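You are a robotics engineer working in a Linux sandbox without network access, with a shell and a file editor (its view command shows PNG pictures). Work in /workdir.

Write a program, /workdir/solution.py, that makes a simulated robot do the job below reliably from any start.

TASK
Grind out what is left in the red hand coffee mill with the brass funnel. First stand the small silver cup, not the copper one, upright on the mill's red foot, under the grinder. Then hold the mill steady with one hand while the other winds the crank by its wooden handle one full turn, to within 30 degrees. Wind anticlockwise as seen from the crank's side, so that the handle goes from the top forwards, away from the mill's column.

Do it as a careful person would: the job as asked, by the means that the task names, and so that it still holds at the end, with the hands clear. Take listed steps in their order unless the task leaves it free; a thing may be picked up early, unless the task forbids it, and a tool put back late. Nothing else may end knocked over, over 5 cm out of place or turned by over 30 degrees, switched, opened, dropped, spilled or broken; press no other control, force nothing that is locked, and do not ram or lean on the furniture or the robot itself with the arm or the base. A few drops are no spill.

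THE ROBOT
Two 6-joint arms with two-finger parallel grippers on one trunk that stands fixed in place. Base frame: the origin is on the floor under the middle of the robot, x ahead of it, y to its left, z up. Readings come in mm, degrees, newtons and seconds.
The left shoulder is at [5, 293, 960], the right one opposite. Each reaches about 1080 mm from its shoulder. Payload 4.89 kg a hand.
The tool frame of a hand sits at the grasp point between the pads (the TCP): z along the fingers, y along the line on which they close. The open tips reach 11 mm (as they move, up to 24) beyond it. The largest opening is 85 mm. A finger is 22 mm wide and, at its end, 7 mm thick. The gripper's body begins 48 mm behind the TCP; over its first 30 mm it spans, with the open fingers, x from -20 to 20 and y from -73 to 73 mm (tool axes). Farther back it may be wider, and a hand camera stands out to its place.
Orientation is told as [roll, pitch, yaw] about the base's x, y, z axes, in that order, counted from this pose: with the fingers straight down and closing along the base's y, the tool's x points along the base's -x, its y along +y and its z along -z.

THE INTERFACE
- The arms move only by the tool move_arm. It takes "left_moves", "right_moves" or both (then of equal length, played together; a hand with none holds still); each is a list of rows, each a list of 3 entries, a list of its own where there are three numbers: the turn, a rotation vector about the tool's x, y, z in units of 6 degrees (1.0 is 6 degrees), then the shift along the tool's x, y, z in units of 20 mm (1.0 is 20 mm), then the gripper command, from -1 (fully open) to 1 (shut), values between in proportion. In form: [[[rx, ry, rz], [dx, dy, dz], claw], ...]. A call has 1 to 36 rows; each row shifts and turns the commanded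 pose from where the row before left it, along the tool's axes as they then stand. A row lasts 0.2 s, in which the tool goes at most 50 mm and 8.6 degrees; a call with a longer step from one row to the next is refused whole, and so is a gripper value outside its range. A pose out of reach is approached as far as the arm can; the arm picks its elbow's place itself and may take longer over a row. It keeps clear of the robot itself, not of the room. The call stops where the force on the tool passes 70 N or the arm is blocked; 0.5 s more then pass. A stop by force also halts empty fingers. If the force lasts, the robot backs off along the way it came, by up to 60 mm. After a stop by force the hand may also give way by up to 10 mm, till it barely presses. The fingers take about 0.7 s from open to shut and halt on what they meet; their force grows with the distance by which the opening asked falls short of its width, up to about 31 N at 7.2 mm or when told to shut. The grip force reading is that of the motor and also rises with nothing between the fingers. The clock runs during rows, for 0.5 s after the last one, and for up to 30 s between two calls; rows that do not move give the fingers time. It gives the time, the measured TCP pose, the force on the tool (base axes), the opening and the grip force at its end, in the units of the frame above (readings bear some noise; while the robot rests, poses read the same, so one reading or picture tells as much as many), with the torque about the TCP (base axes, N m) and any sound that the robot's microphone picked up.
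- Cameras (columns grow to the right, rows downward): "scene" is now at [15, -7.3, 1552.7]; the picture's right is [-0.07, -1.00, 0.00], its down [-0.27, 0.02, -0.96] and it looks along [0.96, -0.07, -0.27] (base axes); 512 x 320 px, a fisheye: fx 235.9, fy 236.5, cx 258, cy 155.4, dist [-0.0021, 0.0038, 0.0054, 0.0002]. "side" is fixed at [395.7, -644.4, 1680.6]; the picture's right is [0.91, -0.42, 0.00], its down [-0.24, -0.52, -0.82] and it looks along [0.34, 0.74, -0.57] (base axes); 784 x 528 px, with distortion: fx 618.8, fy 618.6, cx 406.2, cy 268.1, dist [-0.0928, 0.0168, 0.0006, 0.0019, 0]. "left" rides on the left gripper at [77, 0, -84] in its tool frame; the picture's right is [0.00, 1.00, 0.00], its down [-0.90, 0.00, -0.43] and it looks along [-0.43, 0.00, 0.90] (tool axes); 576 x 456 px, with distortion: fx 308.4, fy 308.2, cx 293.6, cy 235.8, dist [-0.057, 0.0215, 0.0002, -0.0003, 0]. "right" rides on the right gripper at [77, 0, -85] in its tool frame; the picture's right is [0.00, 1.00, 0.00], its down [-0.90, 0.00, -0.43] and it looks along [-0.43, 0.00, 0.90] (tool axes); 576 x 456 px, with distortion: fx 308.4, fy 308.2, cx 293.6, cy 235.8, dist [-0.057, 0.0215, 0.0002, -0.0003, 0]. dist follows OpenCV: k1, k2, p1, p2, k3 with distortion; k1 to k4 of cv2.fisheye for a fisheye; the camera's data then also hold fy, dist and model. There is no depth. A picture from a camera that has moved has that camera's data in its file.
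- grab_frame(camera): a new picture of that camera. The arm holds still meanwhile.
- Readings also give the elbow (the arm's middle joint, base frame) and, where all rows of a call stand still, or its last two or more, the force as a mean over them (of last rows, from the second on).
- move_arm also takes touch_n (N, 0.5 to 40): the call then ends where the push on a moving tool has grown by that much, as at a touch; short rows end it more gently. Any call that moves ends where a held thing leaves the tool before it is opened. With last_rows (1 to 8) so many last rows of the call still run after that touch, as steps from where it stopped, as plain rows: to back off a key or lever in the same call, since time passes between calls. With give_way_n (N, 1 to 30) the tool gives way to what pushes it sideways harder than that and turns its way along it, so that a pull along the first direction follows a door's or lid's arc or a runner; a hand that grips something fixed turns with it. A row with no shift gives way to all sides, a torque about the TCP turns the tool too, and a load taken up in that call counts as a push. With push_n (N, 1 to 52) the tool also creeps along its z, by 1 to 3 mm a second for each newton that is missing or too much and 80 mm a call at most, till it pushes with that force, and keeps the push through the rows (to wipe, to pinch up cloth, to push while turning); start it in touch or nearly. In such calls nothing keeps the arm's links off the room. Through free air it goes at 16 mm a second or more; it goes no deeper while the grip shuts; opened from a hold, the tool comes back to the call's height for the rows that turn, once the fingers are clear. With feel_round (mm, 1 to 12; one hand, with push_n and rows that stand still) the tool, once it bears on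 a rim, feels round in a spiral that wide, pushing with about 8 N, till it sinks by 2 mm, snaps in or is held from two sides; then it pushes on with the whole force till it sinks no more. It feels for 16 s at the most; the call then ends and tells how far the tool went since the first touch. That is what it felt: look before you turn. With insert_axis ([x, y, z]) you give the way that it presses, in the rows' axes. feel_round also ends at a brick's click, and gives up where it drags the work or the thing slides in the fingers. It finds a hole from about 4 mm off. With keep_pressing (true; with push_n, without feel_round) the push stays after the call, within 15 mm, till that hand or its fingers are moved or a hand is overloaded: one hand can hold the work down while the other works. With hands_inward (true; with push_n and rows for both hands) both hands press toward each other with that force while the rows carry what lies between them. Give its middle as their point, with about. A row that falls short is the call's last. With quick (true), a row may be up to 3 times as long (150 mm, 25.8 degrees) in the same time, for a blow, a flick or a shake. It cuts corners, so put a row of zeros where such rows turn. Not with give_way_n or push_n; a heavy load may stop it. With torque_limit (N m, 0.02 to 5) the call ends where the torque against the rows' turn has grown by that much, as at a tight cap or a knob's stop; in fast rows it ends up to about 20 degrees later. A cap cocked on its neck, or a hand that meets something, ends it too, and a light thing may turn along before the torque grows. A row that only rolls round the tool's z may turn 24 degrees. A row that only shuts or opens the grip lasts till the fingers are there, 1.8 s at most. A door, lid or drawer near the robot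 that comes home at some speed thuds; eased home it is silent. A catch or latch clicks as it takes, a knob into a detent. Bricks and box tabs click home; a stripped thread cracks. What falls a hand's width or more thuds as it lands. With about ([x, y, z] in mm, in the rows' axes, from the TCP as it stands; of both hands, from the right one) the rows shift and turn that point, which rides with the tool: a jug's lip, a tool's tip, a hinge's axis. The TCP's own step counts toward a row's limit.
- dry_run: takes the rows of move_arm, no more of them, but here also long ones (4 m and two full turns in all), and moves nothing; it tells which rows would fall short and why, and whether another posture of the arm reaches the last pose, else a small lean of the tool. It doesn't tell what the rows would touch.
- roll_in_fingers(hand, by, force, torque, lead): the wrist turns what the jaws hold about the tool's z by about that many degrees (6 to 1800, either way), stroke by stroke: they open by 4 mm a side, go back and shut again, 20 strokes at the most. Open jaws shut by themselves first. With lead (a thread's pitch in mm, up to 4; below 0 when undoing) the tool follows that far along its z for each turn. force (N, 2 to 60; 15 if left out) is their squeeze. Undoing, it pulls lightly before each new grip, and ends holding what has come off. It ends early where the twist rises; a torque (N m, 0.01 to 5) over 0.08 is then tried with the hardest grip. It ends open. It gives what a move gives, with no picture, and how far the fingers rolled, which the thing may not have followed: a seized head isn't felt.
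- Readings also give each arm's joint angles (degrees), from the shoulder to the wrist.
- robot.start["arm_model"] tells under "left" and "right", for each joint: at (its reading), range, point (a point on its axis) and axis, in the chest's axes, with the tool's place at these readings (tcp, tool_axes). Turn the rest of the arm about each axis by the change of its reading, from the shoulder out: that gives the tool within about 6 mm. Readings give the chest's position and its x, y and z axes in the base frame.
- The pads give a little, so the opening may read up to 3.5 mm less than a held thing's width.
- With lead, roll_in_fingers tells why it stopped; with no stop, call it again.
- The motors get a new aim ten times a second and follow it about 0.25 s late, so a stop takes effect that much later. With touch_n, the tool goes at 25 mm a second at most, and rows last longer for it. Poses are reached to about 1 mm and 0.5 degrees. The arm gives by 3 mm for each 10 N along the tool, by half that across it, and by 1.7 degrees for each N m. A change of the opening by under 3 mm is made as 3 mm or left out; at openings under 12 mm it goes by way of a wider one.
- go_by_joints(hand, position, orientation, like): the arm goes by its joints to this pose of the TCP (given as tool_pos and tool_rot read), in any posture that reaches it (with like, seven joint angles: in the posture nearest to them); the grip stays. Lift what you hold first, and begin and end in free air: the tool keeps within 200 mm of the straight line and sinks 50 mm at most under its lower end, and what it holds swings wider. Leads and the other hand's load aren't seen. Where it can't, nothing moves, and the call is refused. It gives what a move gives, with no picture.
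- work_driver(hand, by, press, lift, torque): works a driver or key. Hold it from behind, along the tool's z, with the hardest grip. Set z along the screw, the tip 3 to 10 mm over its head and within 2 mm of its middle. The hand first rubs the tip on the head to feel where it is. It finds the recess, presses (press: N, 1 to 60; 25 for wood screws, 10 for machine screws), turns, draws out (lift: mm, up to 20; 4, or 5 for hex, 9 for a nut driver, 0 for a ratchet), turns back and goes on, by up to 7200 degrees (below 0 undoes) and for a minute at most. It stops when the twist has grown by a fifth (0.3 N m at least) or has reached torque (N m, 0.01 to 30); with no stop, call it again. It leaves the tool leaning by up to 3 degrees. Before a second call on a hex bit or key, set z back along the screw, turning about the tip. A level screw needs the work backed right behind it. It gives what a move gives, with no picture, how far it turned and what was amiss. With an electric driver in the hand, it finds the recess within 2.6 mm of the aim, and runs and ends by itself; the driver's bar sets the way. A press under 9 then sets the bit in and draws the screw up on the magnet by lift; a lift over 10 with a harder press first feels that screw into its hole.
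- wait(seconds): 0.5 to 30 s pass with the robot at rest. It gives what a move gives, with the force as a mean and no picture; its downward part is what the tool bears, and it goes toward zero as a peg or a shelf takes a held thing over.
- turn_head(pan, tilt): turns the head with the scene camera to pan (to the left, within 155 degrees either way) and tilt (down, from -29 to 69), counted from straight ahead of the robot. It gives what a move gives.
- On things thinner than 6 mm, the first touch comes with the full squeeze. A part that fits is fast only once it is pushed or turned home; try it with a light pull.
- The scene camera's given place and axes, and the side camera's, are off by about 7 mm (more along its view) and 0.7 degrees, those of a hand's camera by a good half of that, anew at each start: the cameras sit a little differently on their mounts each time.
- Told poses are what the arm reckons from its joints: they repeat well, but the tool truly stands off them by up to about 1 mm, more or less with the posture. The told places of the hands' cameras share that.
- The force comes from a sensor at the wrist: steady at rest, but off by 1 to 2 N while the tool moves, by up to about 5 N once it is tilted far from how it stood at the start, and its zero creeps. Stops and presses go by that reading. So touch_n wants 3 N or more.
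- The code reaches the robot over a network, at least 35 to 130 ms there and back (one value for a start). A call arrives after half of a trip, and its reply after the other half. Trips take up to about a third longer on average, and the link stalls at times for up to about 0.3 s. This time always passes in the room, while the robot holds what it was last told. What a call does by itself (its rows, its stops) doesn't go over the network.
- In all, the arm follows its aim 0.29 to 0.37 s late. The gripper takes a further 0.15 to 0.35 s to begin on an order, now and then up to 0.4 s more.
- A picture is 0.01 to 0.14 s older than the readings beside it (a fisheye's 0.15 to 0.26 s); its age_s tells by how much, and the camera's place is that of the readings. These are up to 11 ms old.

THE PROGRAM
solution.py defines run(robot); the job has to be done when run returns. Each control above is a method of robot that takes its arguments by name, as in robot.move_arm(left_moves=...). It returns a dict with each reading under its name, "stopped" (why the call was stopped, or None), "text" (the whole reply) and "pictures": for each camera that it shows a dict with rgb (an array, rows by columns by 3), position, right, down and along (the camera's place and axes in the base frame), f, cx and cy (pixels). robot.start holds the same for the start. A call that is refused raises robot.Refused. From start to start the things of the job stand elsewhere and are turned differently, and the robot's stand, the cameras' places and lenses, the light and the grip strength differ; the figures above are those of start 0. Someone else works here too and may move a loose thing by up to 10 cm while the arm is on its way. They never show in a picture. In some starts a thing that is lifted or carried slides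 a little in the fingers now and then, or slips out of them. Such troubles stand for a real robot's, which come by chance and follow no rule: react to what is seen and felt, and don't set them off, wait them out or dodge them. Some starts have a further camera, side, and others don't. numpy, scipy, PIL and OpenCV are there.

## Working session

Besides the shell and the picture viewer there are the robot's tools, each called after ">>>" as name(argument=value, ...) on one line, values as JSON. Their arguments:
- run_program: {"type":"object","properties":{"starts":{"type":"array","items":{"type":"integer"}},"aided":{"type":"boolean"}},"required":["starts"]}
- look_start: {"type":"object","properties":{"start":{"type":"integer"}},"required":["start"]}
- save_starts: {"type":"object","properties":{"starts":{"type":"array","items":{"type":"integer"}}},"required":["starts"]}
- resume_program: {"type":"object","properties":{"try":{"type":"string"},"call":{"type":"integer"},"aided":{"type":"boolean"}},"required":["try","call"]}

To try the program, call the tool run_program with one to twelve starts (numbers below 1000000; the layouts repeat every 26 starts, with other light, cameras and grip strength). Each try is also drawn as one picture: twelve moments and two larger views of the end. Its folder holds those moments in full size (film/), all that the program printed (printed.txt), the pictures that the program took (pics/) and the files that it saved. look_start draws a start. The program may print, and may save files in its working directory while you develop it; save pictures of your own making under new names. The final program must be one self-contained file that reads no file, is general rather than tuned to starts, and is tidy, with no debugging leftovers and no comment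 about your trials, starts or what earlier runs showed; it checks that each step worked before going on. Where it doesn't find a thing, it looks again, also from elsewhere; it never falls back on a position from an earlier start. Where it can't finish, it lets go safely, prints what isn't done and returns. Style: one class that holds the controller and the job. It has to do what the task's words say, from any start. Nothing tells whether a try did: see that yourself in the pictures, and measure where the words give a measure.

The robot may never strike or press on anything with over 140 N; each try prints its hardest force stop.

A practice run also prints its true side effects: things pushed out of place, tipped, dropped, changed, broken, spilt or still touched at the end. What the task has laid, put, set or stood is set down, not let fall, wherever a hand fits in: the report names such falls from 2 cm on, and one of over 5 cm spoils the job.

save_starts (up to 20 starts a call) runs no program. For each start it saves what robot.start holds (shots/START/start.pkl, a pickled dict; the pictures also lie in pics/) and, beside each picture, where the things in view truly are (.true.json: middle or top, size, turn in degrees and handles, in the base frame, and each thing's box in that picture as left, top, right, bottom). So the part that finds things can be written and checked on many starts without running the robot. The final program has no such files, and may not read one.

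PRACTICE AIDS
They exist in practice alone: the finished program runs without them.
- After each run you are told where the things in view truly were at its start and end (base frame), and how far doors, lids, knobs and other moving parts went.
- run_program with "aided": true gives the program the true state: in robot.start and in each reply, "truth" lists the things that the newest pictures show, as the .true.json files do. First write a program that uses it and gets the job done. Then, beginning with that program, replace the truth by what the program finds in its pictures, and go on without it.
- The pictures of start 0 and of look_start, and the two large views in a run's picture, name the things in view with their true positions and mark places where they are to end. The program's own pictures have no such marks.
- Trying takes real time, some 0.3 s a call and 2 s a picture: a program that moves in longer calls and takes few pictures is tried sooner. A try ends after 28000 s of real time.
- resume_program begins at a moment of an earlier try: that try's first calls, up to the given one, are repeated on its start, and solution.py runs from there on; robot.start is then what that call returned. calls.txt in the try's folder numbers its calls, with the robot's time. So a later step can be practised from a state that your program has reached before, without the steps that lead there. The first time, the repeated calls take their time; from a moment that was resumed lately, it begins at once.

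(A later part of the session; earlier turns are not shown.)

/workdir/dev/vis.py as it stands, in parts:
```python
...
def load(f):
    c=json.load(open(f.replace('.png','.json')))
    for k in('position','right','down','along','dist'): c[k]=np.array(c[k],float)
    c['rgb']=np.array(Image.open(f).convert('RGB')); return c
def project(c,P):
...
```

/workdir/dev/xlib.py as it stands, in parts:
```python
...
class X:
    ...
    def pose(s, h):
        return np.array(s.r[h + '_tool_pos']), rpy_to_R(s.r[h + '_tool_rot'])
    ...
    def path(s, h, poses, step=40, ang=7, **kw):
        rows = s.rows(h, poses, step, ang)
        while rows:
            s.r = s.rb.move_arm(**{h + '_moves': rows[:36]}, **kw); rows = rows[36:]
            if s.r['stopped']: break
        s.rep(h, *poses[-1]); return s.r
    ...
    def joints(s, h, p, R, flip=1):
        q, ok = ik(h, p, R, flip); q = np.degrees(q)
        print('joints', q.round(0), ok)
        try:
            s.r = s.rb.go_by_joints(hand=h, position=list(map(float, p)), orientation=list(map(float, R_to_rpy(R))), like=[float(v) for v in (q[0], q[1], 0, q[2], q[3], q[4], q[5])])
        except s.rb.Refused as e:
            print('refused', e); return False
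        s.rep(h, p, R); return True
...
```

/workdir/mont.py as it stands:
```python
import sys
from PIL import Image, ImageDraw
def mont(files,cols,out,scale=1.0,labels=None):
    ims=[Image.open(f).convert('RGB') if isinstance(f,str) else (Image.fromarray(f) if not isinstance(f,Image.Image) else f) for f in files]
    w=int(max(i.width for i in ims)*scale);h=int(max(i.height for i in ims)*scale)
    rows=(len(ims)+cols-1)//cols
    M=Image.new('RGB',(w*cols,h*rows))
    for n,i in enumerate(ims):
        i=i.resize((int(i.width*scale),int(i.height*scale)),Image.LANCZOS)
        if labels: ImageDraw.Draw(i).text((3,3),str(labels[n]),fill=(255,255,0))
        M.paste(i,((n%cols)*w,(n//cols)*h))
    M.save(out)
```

```bash
cd /workdir; sed -e 's/ q \[.*\] None \[\]//' $(ls -d runs/*/ | tail -1)printed.txt | cut -c1-220
```

```text
t2.4 right p [ 299.2 -398.  1350.1] err [-0.8  2.   0.1] ang [ 0.2 -0.1  0. ] F [-0.3, 0.1, -0.5] T [-0.02, -0.05, 0.01] w 85.1 0.1
t5.7 left p [ 696.6  310.2 1021.7] err [-0.4  0.6 -0. ] ang [ 0.1  0.1 -0.2] F [0.3, 5.1, -2.2] T [-0.5, -0.15, -0.58] w 85.1 0.0
t8.5 left p [779.9 295.7 951.2] err [-0.1  0.7  0.2] ang [0.1 0.2 0.3] F [0.7, 4.8, -2.0] T [-0.46, -0.08, -0.56] w 85.1 0.0
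t10.2 left p [779.9 295.6 951.5] err [0. 0. 0.] ang [0. 0. 0.] F [1.5, 5.0, -1.1] T [-0.5, -0.11, -0.56] w 76.8 36.1
   truth [797.0, 1.0, 1053.0] -177.0 0 -0.0 [781.0, 296.0, 945.0] 0
t11.8 left p [779.8 295.6 970.4] err [-0.2  0.6 -0.6] ang [ 0.   0.1 -0. ] F [0.8, 4.6, -3.6] T [-0.45, -0.16, -0.56] w 76.8 35.8
t14.7 left p [716.  124.1 971.6] err [-0.7  0.4  0.6] ang [-0.   0.1  0. ] F [0.8, 3.1, -2.7] T [-0.39, 0.02, -0.3] w 76.8 35.7
t17.1 left p [769.   47.5 971.7] err [-0.5 -0.8  0.7] ang [-0.4 -0.5 -0.1] F [0.9, 3.2, -3.1] T [-0.43, 0.03, -0.32] w 76.8 35.5
   truth [797.0, 1.0, 1053.0] -177.0 0 -0.0 [770.0, 46.0, 966.0] 1
t18.9 left p [770.   48.4 965.6] err [0.5 0.1 3.6] ang [-0.   0.1 -0.2] F [1.8, 2.6, -0.9] T [-0.3, 0.03, -0.31] w 76.8 35.9 q [7.9, 35.5, 0.0, 93.7, 168.1, 55.8, -34.8] stopped in row 5 (left hand): the force on the too
   truth [797.0, 1.0, 1053.0] -177.0 0 -0.0 [770.0, 48.0, 959.0] 0
t20.4 left p [769.9  48.4 965.6] err [0. 0. 0.] ang [0. 0. 0.] F [0.7, 2.7, -1.4] T [-0.31, 0.06, -0.26] w 85.1 0.0
t22.5 left p [728.2 106.9 964.4] err [ 0.  -0.4 -0.6] ang [-0.   0.1 -0.2] F [1.5, 2.2, -2.2] T [-0.34, 0.08, -0.29] w 85.1 0.0
   truth [797.0, 1.0, 1053.0] -177.0 0 -0.0 [770.0, 48.0, 959.0] 0
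t24.1 left p [728.2 107.  964.5] err [0. 0. 0.] ang [0. 0. 0.] F [1.6, 2.2, -2.4] T [-0.35, 0.07, -0.3] w 33.9 0.1
t26.5 left p [751.   74.7 964.7] err [-0.1  0.2 -0.3] ang [ 0.   0.1 -0.2] F [0.9, 2.7, -2.1] T [-0.38, 0.04, -0.28] w 33.9 0.1
   truth [797.0, 1.0, 1053.0] -177.0 0 -0.0 [781.0, 29.0, 959.0] 0
t28.4 left p [765.7  54.  965.2] err [ 0.2 -0.1  0.2] ang [0.  0.1 0.3] F [0.6, 2.9, -1.3] T [-0.31, 0.06, -0.29] w 33.9 0.1
   truth [797.0, 1.0, 1053.0] -177.0 0 -0.0 [796.0, 9.0, 959.0] 0
t30.3 left p [716.  123.9 970.6] err [-0.7  0.2 -0.4] ang [-0.1 -0.2 -0. ] F [1.1, 3.0, -2.1] T [-0.38, 0.06, -0.32] w 33.9 0.0
t32.4 left p [716.1 124.  970.5] err [0. 0. 0.] ang [0. 0. 0.] F [1.2, 2.8, -2.0] T [-0.36, 0.07, -0.31] w 85.1 0.0
t35.4 left p [ 549.3  299.1 1300.3] err [-0.7 -0.9  0.3] ang [ 0.  -0.3 -0.1] F [1.0, 3.2, -2.0] T [-0.35, -0.02, -0.33] w 85.1 0.1
t39.1 right p [ 604.2 -129.1 1196.2] err [-0.  -0.4  0.3] ang [ 0.1  0.2 -0.1] F [0.9, 0.5, 0.5] T [-0.1, 0.05, 0.11] w 85.1 0.0
t41.1 right p [ 803.9 -128.2 1146. ] err [-0.3  0.5  0.1] ang [ 0.1 -0.1  0.1] F [-0.2, 1.7, 1.0] T [-0.25, -0.06, 0.02] w 85.1 0.1
t43.5 right p [ 801.4  -71.8 1076.9] err [ 0.2 -0.9 -0.1] ang [ 0.1 -0.1  0. ] F [0.4, 0.8, 0.7] T [-0.14, 0.01, 0.07] w 85.1 0.0
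t45.7 right p [ 801.1  -71.8 1076.7] err [0. 0. 0.] ang [0. 0. 0.] F [-3.9, -1.0, 2.1] T [-0.15, 0.17, 0.67] w 60.2 36.0
   truth [797.0, 1.0, 1053.0] -177.0 0 0.0 [797.0, 9.0, 959.0] 0
t46.9 right p [ 801.3  -71.9 1077. ] err [ 0.1 -1.  -4. ] ang [-0.3  0.2  0.1] F [-1.3, -2.5, -10.9] T [-0.25, -0.34, -0.7] w 60.2 35.3
   truth [797.0, 1.0, 1053.0] -177.0 0 0.0 [797.0, 9.0, 959.0] 0
t48.2 right p [ 801.6  -71.8 1077.4] err [ 0.4 -0.9 -7.6] ang [-0.5  0.4  0. ] F [-2.1, -5.5, -22.7] T [-0.36, -0.13, 0.1] w 60.2 35.5
   truth [798.0, 1.0, 1053.0] -177.0 0 0.0 [797.0, 9.0, 959.0] 0
t49.8 right p [ 802.   -67.  1091.1] err [0.8 3.9 0.1] ang [ 0.4 -0.4 -0. ] F [-1.6, -2.7, -30.8] T [-0.08, -0.06, -0.01] w 60.2 35.5
   truth [798.0, 6.0, 1056.0] -177.0 2 0.0 [797.0, 10.0, 962.0] 2
t51.5 right p [ 801.9  -72.3 1086.8] err [ 0.7 -1.4  9.8] ang [ 0.1 -0.5 -0.1] F [3.4, -1.1, -16.9] T [-0.43, 0.45, 0.39] w 60.2 35.7
   truth [798.0, 1.0, 1053.0] -177.0 0 -0.0 [797.0, 9.0, 959.0] 0
t53.4 right p [ 801.9  -56.6 1086.8] err [ 0.7 -5.7  9.8] ang [-0.1 -0.4 -0.2] F [2.9, -14.1, -2.2] T [-0.47, 0.39, 0.29] w 60.2 35.6
   truth [798.0, 15.0, 1053.0] -177.0 0 -0.0 [797.0, 23.0, 959.0] 0
t55.6 right p [ 801.4  -34.1 1083.8] err [ 0.2 -3.2  6.8] ang [ 0.1 -0.4  0.2] F [2.0, -20.7, 10.8] T [-0.37, 0.18, 0.18] w 59.5 34.0
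   truth [797.0, 32.0, 1053.0] -177.0 0 -0.2 [796.0, 42.0, 959.0] 0
t57.6 right p [ 786.1  -26.7 1079.8] err [4.9 4.2 2.8] ang [ 0.5 -0.5 -0.4] F [18.2, -6.3, 17.0] T [-0.48, 0.01, 0.02] w 59.5 34.7
   truth [785.0, 37.0, 1053.0] -179.0 0 -0.1 [785.0, 47.0, 959.0] 0
t59.8 right p [ 761.7  -30.9 1077.9] err [ 0.5 -0.   0.9] ang [ 0.3 -0.4 -1. ] F [22.7, -5.7, 17.9] T [-0.11, -0.07, -0.53] w 60.2 35.6
   truth [768.0, 34.0, 1053.0] 175.0 0 -0.1 [769.0, 44.0, 959.0] 0
t63.6 right p [ 789.7  -60.  1073.9] err [-11.5  10.9  -3.1] ang [0.4 0.4 1.8] F [-19.3, 10.2, 16.0] T [-0.06, -0.01, 0.39] w 59.5 35.7
   truth [781.0, 12.0, 1053.0] -174.0 0 -4.1 [781.0, 22.0, 959.0] 0
t65.8 right p [ 789.9  -60.1 1074.4] err [0. 0. 0.] ang [0. 0. 0.] F [0.1, 1.2, 0.8] T [-0.2, -0.02, 0.06] w 85.1 0.1
   truth [781.0, 12.0, 1053.0] -174.0 0 -4.1 [781.0, 22.0, 959.0] 0
t67.2 right p [ 809.4 -134.  1130.9] err [  5.2  -5.3 -15. ] ang [-1.   1.4 -0.4] F [0.3, 1.6, 0.7] T [-0.24, 0.0, 0.07] w 85.1 0.0
t69.0 left p [ 549.8  298.7 1300.1] err [0. 0. 0.] ang [0. 0. 0.] F [0.8, 3.0, -1.7] T [-0.34, -0.02, -0.31] w 33.6 0.1
t71.6 left p [ 780.2   81.3 1245.2] err [ 0.3  0.3 -1.3] ang [0.1 0.2 0.1] F [0.9, 2.8, -1.5] T [-0.36, 0.06, -0.25] w 33.6 0.0
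t75.8 left p [ 818.5   61.5 1184.9] err [-3.  -0.1  3.9] ang [-0.1  0.3 -0.5] F [-1.3, 0.8, -1.6] T [-0.3, 0.14, -0.3] w 33.9 1.5 q [14.2, 30.2, 0.0, 59.9, 124.2, 83.4, -9.2] stopped in row 16 (left hand): the force on t
t77.4 left p [ 814.3   58.7 1186.7] err [0. 0. 0.] ang [0. 0. 0.] F [-11.8, -4.5, -0.8] T [-0.89, 0.36, -1.38] w 14.1 36.2
   truth [784.0, 12.0, 1053.0] -172.0 0 -5.4 [783.0, 22.0, 959.0] 0
t79.7 left p [ 814.4   58.9 1187.1] err [0. 0. 0.] ang [0. 0. 0.] F [1.2, 2.2, -1.7] T [-0.3, 0.06, -0.21] w 34.6 0.0
t80.8 left p [ 785.1   85.8 1245.3] err [ 5.2  4.8 -1.2] ang [ 0.1 -0.  -0. ] F [0.9, 2.1, -1.9] T [-0.27, 0.01, -0.22] w 34.6 0.2
   truth [784.0, 12.0, 1053.0] -172.0 0 -5.4 [783.0, 22.0, 959.0] 0
```

```bash
cd /workdir; python3 -c "
from mont import mont
import glob
f=[a for a in sorted(glob.glob('runs/007_start17/pics/*.png'))[4:] if 'side' not in a]
print([a[-13:] for a in f])
mont(f[:8],4,'v/a.png',0.8)
"
```

```text
['/004_left.png', '/006_left.png', '/011_left.png', '/013_left.png', '/022_left.png', '/030_left.png', '/033_left.png', '039_right.png', '/071_left.png', '/073_left.png']
```

View /workdir/v/a.png

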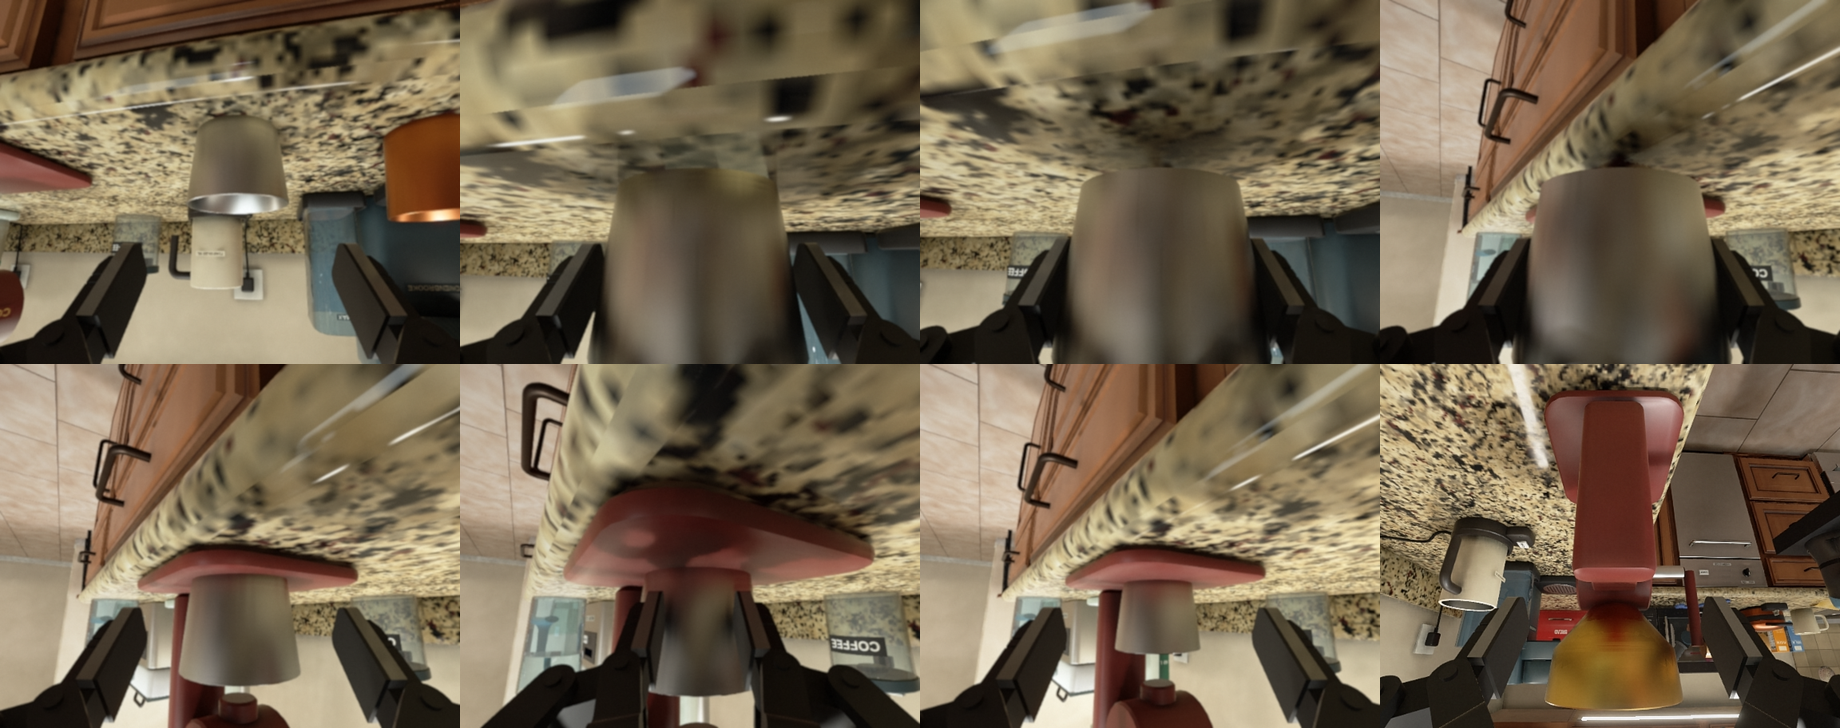

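```bash
cd /workdir; cat >> dev/vis.py <<'E'
def truth(s):
    T={}
    for f in sorted(glob.glob(f'/workdir/shots/{s%26}/pics/*.true.json')):
        for t in json.load(open(f))['things']: T[t['name']]=t
    m=np.array(T['coffee mill foot']['top'][:2]); h=np.array(T['coffee mill crank']['handles'][0][:2])
    y0=T['coffee mill']['yaw']; y1=np.degrees(np.arctan2(*(h-m)[::-1]))
    return np.array([*m,y0+0.4*((y1-y0+180)%360-180)]),np.array(T['grounds cup']['centre'][:2])
E
cat > dev/t_col.py <<'E'
import sys;sys.path.insert(0,'dev')
from vis import *
for cam in('scene','side'):
  for s in range(0,26,2):
    m,cup=truth(s);c=load(f'shots/{s}/pics/000_{cam}.png');a=np.radians(m[2])
    W=lambda v:np.array([m[0]+v[0]*np.cos(a)-v[1]*np.sin(a),m[1]+v[0]*np.sin(a)+v[1]*np.cos(a),915+v[2]])
    im=cv2.blur(c['rgb'].astype(np.float32),(3,3))+4; big=cv2.blur(c['rgb'].astype(np.float32),(11,11))+4
    out=[]
    for n,p,I in(('foot',W([0,-55,14]),im),('col',W([0,80,110]),im),('brass',W([0,0,245]),im),('wood',W([125,0,232]),im),('cup',[*cup,940],im),('gran',[cup[0]-10,cup[1]-75,915],big)):
        u,v=project(c,p).round().astype(int)
        if 0<=u<im.shape[1] and 0<=v<im.shape[0]:
            r,g,b=I[v,u];out.append('%s %.2f %.2f %3d'%(n,np.log(r/g),np.log(g/b),r))
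    print(cam,s,' | '.join(out))
E
python3 dev/t_col.py
```

```text
scene 0 foot 0.60 0.12 154 | col 0.59 0.11 118 | brass 0.24 0.59 125 | wood 0.10 0.33 178 | cup 0.13 0.17  84 | gran 0.11 0.27 175
scene 2 foot 0.67 0.07 143 | col 0.81 0.08 114 | brass 0.36 1.09 129 | wood 0.14 0.32 218 | cup 0.08 0.15 128 | gran 0.09 0.20 178
scene 4 foot 0.55 0.00 139 | col 0.75 0.11 109 | brass 0.11 0.26  97 | wood 0.31 0.15  64 | cup 0.04 0.15 119 | gran 0.05 0.16 162
scene 6 foot 0.74 0.13 127 | col 0.82 0.12 103 | brass 0.39 1.13 125 | wood 0.20 0.38 206 | cup 0.07 0.09 102 | gran 0.12 0.21 156
scene 8 foot 0.49 0.05 160 | col 0.66 0.15  88 | brass 0.22 0.61 134 | wood 0.19 0.37 211 | cup 0.09 0.21 117 | gran 0.10 0.21 179
scene 10 foot 0.59 0.15 160 | col 0.70 0.20 119 | brass 0.33 1.08 150 | wood 0.16 0.37 227 | cup 0.08 0.27 150 | gran 0.09 0.27 192
scene 12 foot 0.65 0.09 189 | col 0.64 0.20 126 | brass 0.11 0.48 229 | wood 0.03 0.23 259 | cup 0.00 0.05 102 | gran 0.07 0.22 211
scene 14 foot 0.53 0.04 141 | col 0.26 0.05 119 | brass 0.37 1.23 107 | wood 0.11 0.31 139 | cup 0.10 0.16  79 | gran 0.18 0.20 149
scene 16 foot 0.60 0.15 169 | col 0.19 0.11 159 | brass 0.38 1.06 136 | wood 0.12 0.30 193 | cup 0.15 0.30 138 | gran 0.15 0.30 186
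scene 18 foot 0.50 0.06 117 | col 0.60 0.17  71 | brass 0.32 1.05  91 | wood 0.18 0.38 183 | cup 0.08 0.27  84 | gran 0.10 0.25 130
scene 20 foot 0.55 0.01 146 | col 0.20 0.05 116 | brass 0.30 1.07 121 | wood 0.13 0.36 226 | cup 0.06 0.15 105 | gran 0.07 0.21 171
scene 22 foot 0.58 0.05 149 | col 0.69 0.27  80 | brass 0.27 0.77 132 | wood 0.24 0.39 180 | cup 0.04 0.09 121 | gran 0.12 0.23 157
scene 24 foot 0.48 0.09 120 | col 0.19 0.18  97 | brass 0.29 1.19  91 | wood 0.18 0.46 131 | cup 0.00 0.05 110 | gran 0.01 0.10 165
side 0 foot 0.56 0.10 147 | col 0.13 0.39 230 | brass 0.21 0.80 149 | wood 0.09 0.34 236 | cup 0.02 0.11 112 | gran 0.09 0.27 161
side 2 foot 0.73 0.15 142 | col 0.71 0.27  89 | brass 0.11 0.58 242 | wood 0.18 0.42 229 | cup 0.13 0.33 247 | gran 0.13 0.24 163
side 4 foot 0.75 0.13 133 | col 0.72 0.12  81 | brass 0.24 0.82 146 | wood 0.12 0.28 235 | cup 0.02 0.05  62 | gran 0.09 0.21 171
side 6 foot 0.58 0.08 116 | col 0.75 0.18  79 | brass 0.17 0.63 168 | wood 0.23 0.48 136 | cup 0.08 0.22  81 | gran 0.08 0.20 120
side 8 foot 0.42 0.03 178 | col 0.49 0.32 108 | brass 0.11 0.44 241 | wood 0.16 0.35 237 | cup 0.03 0.04 190 | gran 0.07 0.17 170
side 10 foot 0.61 0.09 165 | col 0.67 0.22 109 | brass 0.08 0.47 245 | wood 0.14 0.34 247 | cup 0.08 0.25 168 | gran 0.11 0.29 194
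side 12 foot 0.56 0.06 153 | col 0.67 0.12 104 | brass 0.06 0.54 221 | wood 0.07 0.32 236 | cup -0.02 0.05 140 | gran 0.03 0.21 187
side 14 foot 0.61 0.10 132 | col 0.67 0.33  78 | brass 0.21 0.67 191 | wood 0.18 0.40 221 | cup 0.03 0.06 110 | gran 0.13 0.27 148
side 16 foot 0.57 0.16 175 | col 0.63 0.26 100 | brass 0.24 0.80 187 | wood 0.25 0.51 196 | cup 0.11 0.33 153 | gran 0.09 0.29 181
side 18 foot 0.56 0.12 114 | col 1.05 0.50  33 | brass 0.09 0.34 219 | wood 0.22 0.53 113 | cup 0.03 0.09 111 | gran 0.08 0.19 167
side 20 foot 0.48 0.05 154 | col 0.29 0.38 111 | brass 0.32 0.94 148 | wood 0.10 0.25 216 | cup 0.04 0.04 156 | gran 0.11 0.21 181
side 22 foot 0.71 0.13 165 | col 0.64 0.15  90 | brass 0.21 0.76 159 | wood 0.10 0.32 241 | cup -0.04 -0.00  99 | gran 0.11 0.25 177
side 24 foot 0.60 0.11 140 | col 0.01 0.08 101 | brass 0.22 0.75 186 | wood 0.18 0.41 220 | cup 0.05 0.11 129 | gran 0.11 0.26 148
```

```bash
cd /workdir; mkdir -p src; cat > src/0_head.py <<'E'
"""Stand the silver cup under the coffee mill, steady the mill and wind its crank once round.

Lengths are in mm and angles in degrees (joint angles in radians).  The mill's own frame stands
on the worktop under the spout, with x along the crank's axle and y toward the column.
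"""
import itertools

import cv2
import numpy as np
from scipy import ndimage, optimize, sparse
from scipy.sparse import csgraph
from scipy.spatial.transform import Rotation

HANDS = ("left", "right")
OTHER = {"left": "right", "right": "left"}
UP = np.array([0.0, 0.0, 1.0])

# The left arm; the right one is its mirror image.
MIRROR = np.array([1.0, -1.0, 1.0])
ARM_BASE = np.array([60.0, 420.0, 960.0])
UPPER_ARM, FOREARM, WRIST_ASIDE, WRIST, TOOL = 425.0, 392.0, 134.0, 100.0, 242.0
JOINT_LOW = np.radians([-120, -85, 14, -58, 18, -168])
JOINT_HIGH = np.radians([120, 100, 156, 262, 162, 168])
TOOL_DOWN = np.diag([-1.0, 1.0, -1.0])
OPEN = 85.0
LENS_PLACE, LENS_TILT = np.array([77.0, 0.0, -84.5]), 25.5

# The kitchen: a worktop of standard height with wall cupboards over its rear half.
WORKTOP, WORKTOP_DEPTH = 915.0, 635.0
CUPBOARD_ABOVE, CUPBOARD_BEHIND = 440.0, 250.0

# The mill and the cup, with heights counted from the worktop.
FOOT_TOP, AXLE, THROW, HANDLE_GRIP = 14.0, 157.0, 75.0, 130.0
COLUMN_Y, FUNNEL_TOP, FUNNEL_RADIUS = 80.0, 275.0, 59.0
CUP_RADIUS, CUP_BASE_RADIUS, CUP_HEIGHT = 38.3, 34.5, 60.0


def turn(axis, degrees):
    """Rotation matrices about the axis 'x', 'y' or 'z'."""
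    angle = np.radians(np.asarray(degrees, float))
    vectors = angle.reshape(-1, 1) * np.eye(3)["xyz".index(axis)]
    return Rotation.from_rotvec(vectors).as_matrix().reshape(angle.shape + (3, 3))


def pointing(azimuth, pitch, roll=0.0):
    """Tool axes with the fingers along an azimuth and pitched down; unrolled, the camera is underneath."""
    return turn("z", azimuth) @ turn("y", np.subtract(pitch, 90.0)) @ TOOL_DOWN @ turn("z", roll)


def heading(azimuth):
    """Level unit vectors."""
    angle = np.radians(azimuth)
    return np.stack([np.cos(angle), np.sin(angle), 0 * angle], -1)


def bearing(vector):
    return np.degrees(np.arctan2(vector[..., 1], vector[..., 0]))


def wrap(degrees):
    return (degrees + 180.0) % 360.0 - 180.0


def length(vectors):
    return np.sqrt((vectors * vectors).sum(-1))


def forward(hand, joints):
    """Link directions and points of an arm, and its tool pose, for any array of joint angles."""
    q1, q2, q3, q4, q5, q6 = (joints[..., i, None] for i in range(6))
    out = np.concatenate([np.cos(q1), -np.sin(q1), 0 * q1], -1)
    axle = np.concatenate([np.sin(q1), np.cos(q1), 0 * q1], -1)
    upper = np.sin(q2) * out + np.cos(q2) * UP
    fore = np.sin(q2 + q3) * out + np.cos(q2 + q3) * UP
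    dip = q2 + q3 - q4
    link = np.cos(dip) * out - np.sin(dip) * UP
    below = -np.sin(dip) * out - np.cos(dip) * UP
    tool_z = np.sin(q5) * below - np.cos(q5) * axle
    tool_x = -np.cos(q6) * link - np.sin(q6) * (np.sin(q5) * axle + np.cos(q5) * below)
    elbow = ARM_BASE + UPPER_ARM * upper
    wrist = elbow + FOREARM * fore
    centre = wrist - WRIST_ASIDE * axle + WRIST * link
    arm = dict(base=ARM_BASE + 0 * out, axle=axle, upper=upper, fore=fore, link=link, elbow=elbow, wrist=wrist,
               centre=centre, place=centre + TOOL * tool_z, x=tool_x, z=tool_z)
    if hand == "right":
        arm = {name: value * MIRROR for name, value in arm.items()}
    arm["axes"] = np.stack([arm["x"], np.cross(arm["z"], arm["x"]), arm["z"]], -1)
    return arm


def inverse(hand, place, axes):
    """Joint angles for any array of tool poses; the elbow is straight where a pose is out of reach."""
    mirror = MIRROR if hand == "right" else 1.0
    place, tool_x, tool_z = np.broadcast_arrays(place * mirror, axes[..., 0] * mirror, axes[..., 2] * mirror)
    centre = place - TOOL * tool_z - ARM_BASE
    radius = np.maximum(length(centre[..., :2]), WRIST_ASIDE)
    q1 = -np.arctan2(centre[..., 1], centre[..., 0]) - np.arcsin(WRIST_ASIDE / radius)
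    out = np.stack([np.cos(q1), -np.sin(q1), 0 * q1], -1)
    axle = np.stack([np.sin(q1), np.cos(q1), 0 * q1], -1)
    q5 = np.arccos(np.clip(-(tool_z * axle).sum(-1), -1, 1))
    dip = np.arctan2(-(tool_z * out).sum(-1), -tool_z[..., 2])
    link = np.cos(dip)[..., None] * out - np.sin(dip)[..., None] * UP
    q6 = np.arctan2(-(tool_x * np.cross(link, tool_z)).sum(-1), -(tool_x * link).sum(-1))
    wrist = centre - WRIST * link
    ahead, above = (wrist * out).sum(-1), wrist[..., 2]
    bend = (ahead ** 2 + above ** 2 - UPPER_ARM ** 2 - FOREARM ** 2) / (2 * UPPER_ARM * FOREARM)
    q3 = np.arccos(np.clip(bend, -1, 1))
    q2 = np.arctan2(ahead, above) - np.arctan2(FOREARM * np.sin(q3), UPPER_ARM + FOREARM * np.cos(q3))
    q4 = (q2 + q3 - dip + 1.35) % (2 * np.pi) - 1.35
    return np.stack([q1, q2, q3, q4, q5, q6], -1)


def tip_advance(width):
    """How much farther the fingertips reach at this opening than when fully open."""
    return np.sqrt(57.2 ** 2 - (width / 2 - 4.9) ** 2) - 43.1


def gripper_balls(width):
    """Balls (x, y, z, radius) that cover the gripper in its tool frame; the first twelve are the pads."""
    half, ahead, shut = width / 2, tip_advance(width), 1 - width / OPEN
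    balls = [(x, side * (half + 6), z + ahead, 7) for side in (1, -1) for x in (-5, 5) for z in (5, -7, -19)]
    for side in (1, -1):
        knuckle = np.array([0, side * (half + 20), ahead - 43, 14])
        driver = np.array([0, side * (58 - 10 * shut), 23 * shut - 84, 14])
        balls += [(0, side * (half + 10), ahead - 35, 13), knuckle, (knuckle + driver) / 2, driver]
        balls += [(x, side * (half - 2 + 8 * shut), ahead - 49, 11) for x in (-9, 9)]
        balls += [(0, side * 15, -69, 21), (0, side * 22, -90, 22)]
        balls += [(-42, side * 7, z, 17) for z in (-94, -110)]
    balls += [(80, 0, -99, 19), (52, 0, -113, 10)]
    balls += [(0, 0, -z, 42) for z in (120, 148, 176, 204, 232, 260)]
    return np.array(balls, float)


def arm_balls(hand, joints, width):
    """Centres and radii of balls that cover a whole arm: the gripper's 40 first, then back to the base."""
    arm, gripper = forward(hand, joints), gripper_balls(width)
    axle = arm["axle"]
    links = [(arm["centre"] - s * arm["link"], 44) for s in (40, 78, 114)]
    links += [(arm["wrist"] - s * axle, 44) for s in (95, 55, 20, -12)]
    links += [(arm["elbow"] - 7 * axle + s * arm["fore"], 44) for s in np.linspace(350, 60, 7)]
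    links += [(arm["elbow"] - s * axle, 62) for s in (20, 85, 150)]
    links += [(arm["base"] - 138 * axle + s * arm["upper"], 56) for s in np.linspace(365, 65, 6)]
    links += [(arm["base"] - s * axle, 65) for s in (150, 75, 0)] + [(arm["base"] - 90 * UP, 70)]
    on_tool = arm["place"][..., None, :] + gripper[:, :3] @ np.swapaxes(arm["axes"], -1, -2)
    centres = np.concatenate([on_tool, np.stack([centre for centre, _ in links], -2)], -2)
    return centres.astype(np.float32), np.array([*gripper[:, 3], *(r for _, r in links)], np.float32)


def ball_gap(centres, radii, others, other_radii):
    """The smallest gap between two sets of balls."""
    squares = ((centres ** 2).sum(-1)[..., :, None] + (others ** 2).sum(-1)[..., None, :]
               - 2 * centres @ np.swapaxes(others, -1, -2))
    return (np.sqrt(np.maximum(squares, 0)) - radii[:, None] - other_radii).min((-1, -2))


def outside(*excesses):
    """Signed distance from a solid, given how far a point exceeds each of its bounds."""
    beyond = np.sqrt(sum(np.maximum(excess, 0) ** 2 for excess in excesses))
    return beyond + np.minimum(np.maximum.reduce(excesses), 0)


def from_segment(u, v, start, end):
    """Distance of the points (u, v) from a segment in their plane."""
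    du, dv = end[0] - start[0], end[1] - start[1]
    share = np.clip(((u - start[0]) * du + (v - start[1]) * dv) / (du * du + dv * dv), 0, 1)
    return np.hypot(u - start[0] - share * du, v - start[1] - share * dv)


def mill_distance(points, crank):
    """Distance from the mill of points in its frame; crank is an angle, or None for its whole sweep."""
    x, y, z = points[..., 0], points[..., 1], points[..., 2]
    round_spout, round_axle = np.hypot(x, y), np.hypot(y, z - AXLE)
    parts = [outside(outside(abs(x) - 50, abs(y - 7.5) - 67.5) - 25, z - FOOT_TOP),
             outside(outside(abs(x) - 22, abs(y - COLUMN_Y) - 10) - 8, z - 189),
             outside(abs(x) - 22, abs(y - 50) - 20, abs(z - 169) - 16),
             outside(round_axle - 40, abs(x) - 35),
             outside(round_axle - 7, abs(x - 60) - 26),
             outside(round_spout - 16, abs(z - 155) - 49),
             from_segment(round_spout, z, (18, 194), (56, 235)) - 3,
             from_segment(round_spout, z, (56, 235), (FUNNEL_RADIUS - 1, FUNNEL_TOP - 3)) - 3]
    if crank is None:
        parts.append(outside(round_axle - THROW - 12, abs(x - 115) - 41))
    else:
        tip = (-THROW * np.sin(np.radians(crank)), AXLE + THROW * np.cos(np.radians(crank)))
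        parts.append(outside(from_segment(y, z, (0, AXLE), tip) - 7, abs(x - 80) - 6))
        parts.append(outside(np.hypot(y - tip[0], z - tip[1]) - 12, abs(x - 120) - 36))
    return np.minimum.reduce(parts)


def ring(radius, count=20):
    angle = np.linspace(0, 2 * np.pi, count, endpoint=False)
    return radius * np.stack([np.cos(angle), np.sin(angle)], -1)


def upright(outlines):
    """Corner points of a convex solid from level outlines, given as (points, height)."""
    return np.vstack([np.column_stack([points, np.full(len(points), height)]) for points, height in outlines])


def rounded_box(half_x, y_from, y_to, z_from, z_to, corner):
    arc = ring(corner, 16)
    middle, half = np.array([0, (y_from + y_to) / 2]), np.array([half_x, (y_to - y_from) / 2]) - corner
    outline = np.vstack([middle + half * sign + arc[(arc * sign >= -1e-9).all(1)]
                         for sign in np.array([(1, 1), (1, -1), (-1, 1), (-1, -1)])])
    return upright([(outline, z_from), (outline, z_to)])


def along_axle(radius, x_from, x_to, z=AXLE):
    return upright([(ring(radius), x_from), (ring(radius), x_to)])[:, [2, 0, 1]] + [0, 0, z]


# Convex pieces of the things as the cameras see them.
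RED_BODY = [rounded_box(75, -85, 100, 0, FOOT_TOP, 25), rounded_box(30, 62, 98, FOOT_TOP, 187, 9),
            rounded_box(20, 30, 70, 155, 183, 2), along_axle(39, -35, 35), upright([(ring(15), 107), (ring(15), 130)])]
FUNNEL = upright([(ring(22), 195), (ring(57, 32), 235), (ring(60, 32), FUNNEL_TOP)])
SHAFT = along_axle(5, 35, 75)
CRANK_ARM = rounded_box(5, -6, 6, AXLE - 3, AXLE + THROW + 3, 3) + [80, 0, 0]
HANDLE = along_axle(11.5, 86, 154, AXLE + THROW)
CUP = upright([(ring(CUP_BASE_RADIUS, 32), 0), (ring(CUP_RADIUS, 32), CUP_HEIGHT)])


def project(view, points):
    """Pixels of points in a picture; points that the camera cannot see land far outside it."""
    offset = points - view["position"]
    x, y, z = offset @ view["right"], offset @ view["down"], offset @ view["along"]
    k = view["dist"]
    if view["model"] == "fisheye":
        radius = np.hypot(x, y) + 1e-9
        angle = np.arctan2(radius, z)
        square = angle ** 2
        scale = angle * (1 + square * (k[0] + square * (k[1] + square * (k[2] + square * k[3])))) / radius
        u, v = x * scale, y * scale
    else:
        z = np.maximum(z, 1e-2 * np.hypot(x, y) + 1e-6)
        x, y = x / z, y / z
        square = np.minimum(x * x + y * y, 2.5)
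        scale = 1 + square * (k[0] + square * (k[1] + square * k[4]))
        u = x * scale + 2 * k[2] * x * y + k[3] * (square + 2 * x * x)
        v = y * scale + 2 * k[3] * x * y + k[2] * (square + 2 * y * y)
    return np.stack([view["cx"] + view["f"] * u, view["cy"] + view["fy"] * v], -1)


def sample(image, pixels, fill=0.0):
    """Values of an image at any array of pixels."""
    flat = np.clip(pixels.reshape(-1, 2), -9999, 9999).astype(np.float32)
    padded = np.vstack([flat, np.zeros((-len(flat) % 1024, 2), np.float32)]).reshape(-1, 1024, 2)
    values = cv2.remap(image, padded, None, cv2.INTER_LINEAR, borderValue=(fill,) * 4)
    return values.reshape((-1,) + image.shape[2:])[:len(flat)].reshape(pixels.shape[:-1] + image.shape[2:])


def blur(image, sigma):
    return cv2.GaussianBlur(np.asarray(image, np.float32), (0, 0), sigma)


def ramp(values, low, high):
    return np.clip((values - low) / (high - low), 0, 1)


def grow(mask, radius):
    disc = cv2.getStructuringElement(cv2.MORPH_ELLIPSE, (2 * radius + 1,) * 2)
    return cv2.dilate(mask.astype(np.uint8), disc) > 0


def silhouette(view, solids, box=None, fine=1):
    """How much of each pixel (of a box: left, top, right, bottom) the convex solids cover."""
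    left, top, right, bottom = box or (0, 0, *view["rgb"].shape[1::-1])
    image = np.zeros(((bottom - top) * fine, (right - left) * fine), np.uint8)
    for solid in solids:
        pixels = (np.clip(project(view, solid), -3000, 3000) - (left, top) + 0.5) * fine - 0.5
        cv2.fillConvexPoly(image, cv2.convexHull(np.round(pixels * 16).astype(np.int32)), 255, shift=4)
    return cv2.resize(image, (right - left, bottom - top), interpolation=cv2.INTER_AREA).astype(np.float32) / 255


def placed(points, pose):
    """Points of the mill's frame in the base frame, for a pose (x, y, yaw)."""
    return points @ turn("z", pose[2]).T + [pose[0], pose[1], WORKTOP]


def cranked(points, angle):
    """Points of the crank when it is wound by an angle."""
    return (points - AXLE * UP) @ turn("x", angle).T + AXLE * UP

E
cat > dev/t_k2.py <<'E'
exec(open('src/0_head.py').read())
rng=np.random.default_rng(0)
q=rng.uniform(JOINT_LOW,JOINT_HIGH,(1000,6));q[:,1]=rng.uniform(0,1,1000);q[:,2]=rng.uniform(0.2,2,1000);q[:,0]*=0.5
for h in HANDS:
    f=forward(h,q); print(np.mean(np.abs(inverse(h,f['place'],f['axes'])-q).max(1)<1e-6))
print(pointing(0,90).round(2),pointing(0,0).round(2),len(gripper_balls(40)),arm_balls('left',q,40)[0].shape)
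E
python3 dev/t_k2.py
```

```text
1.0
1.0
[[-1.  0.  0.]
 [ 0.  1.  0.]
 [ 0.  0. -1.]] [[-0.  0.  1.]
 [ 0.  1.  0.]
 [-1.  0. -0.]] 40 (1000, 67, 3)
```

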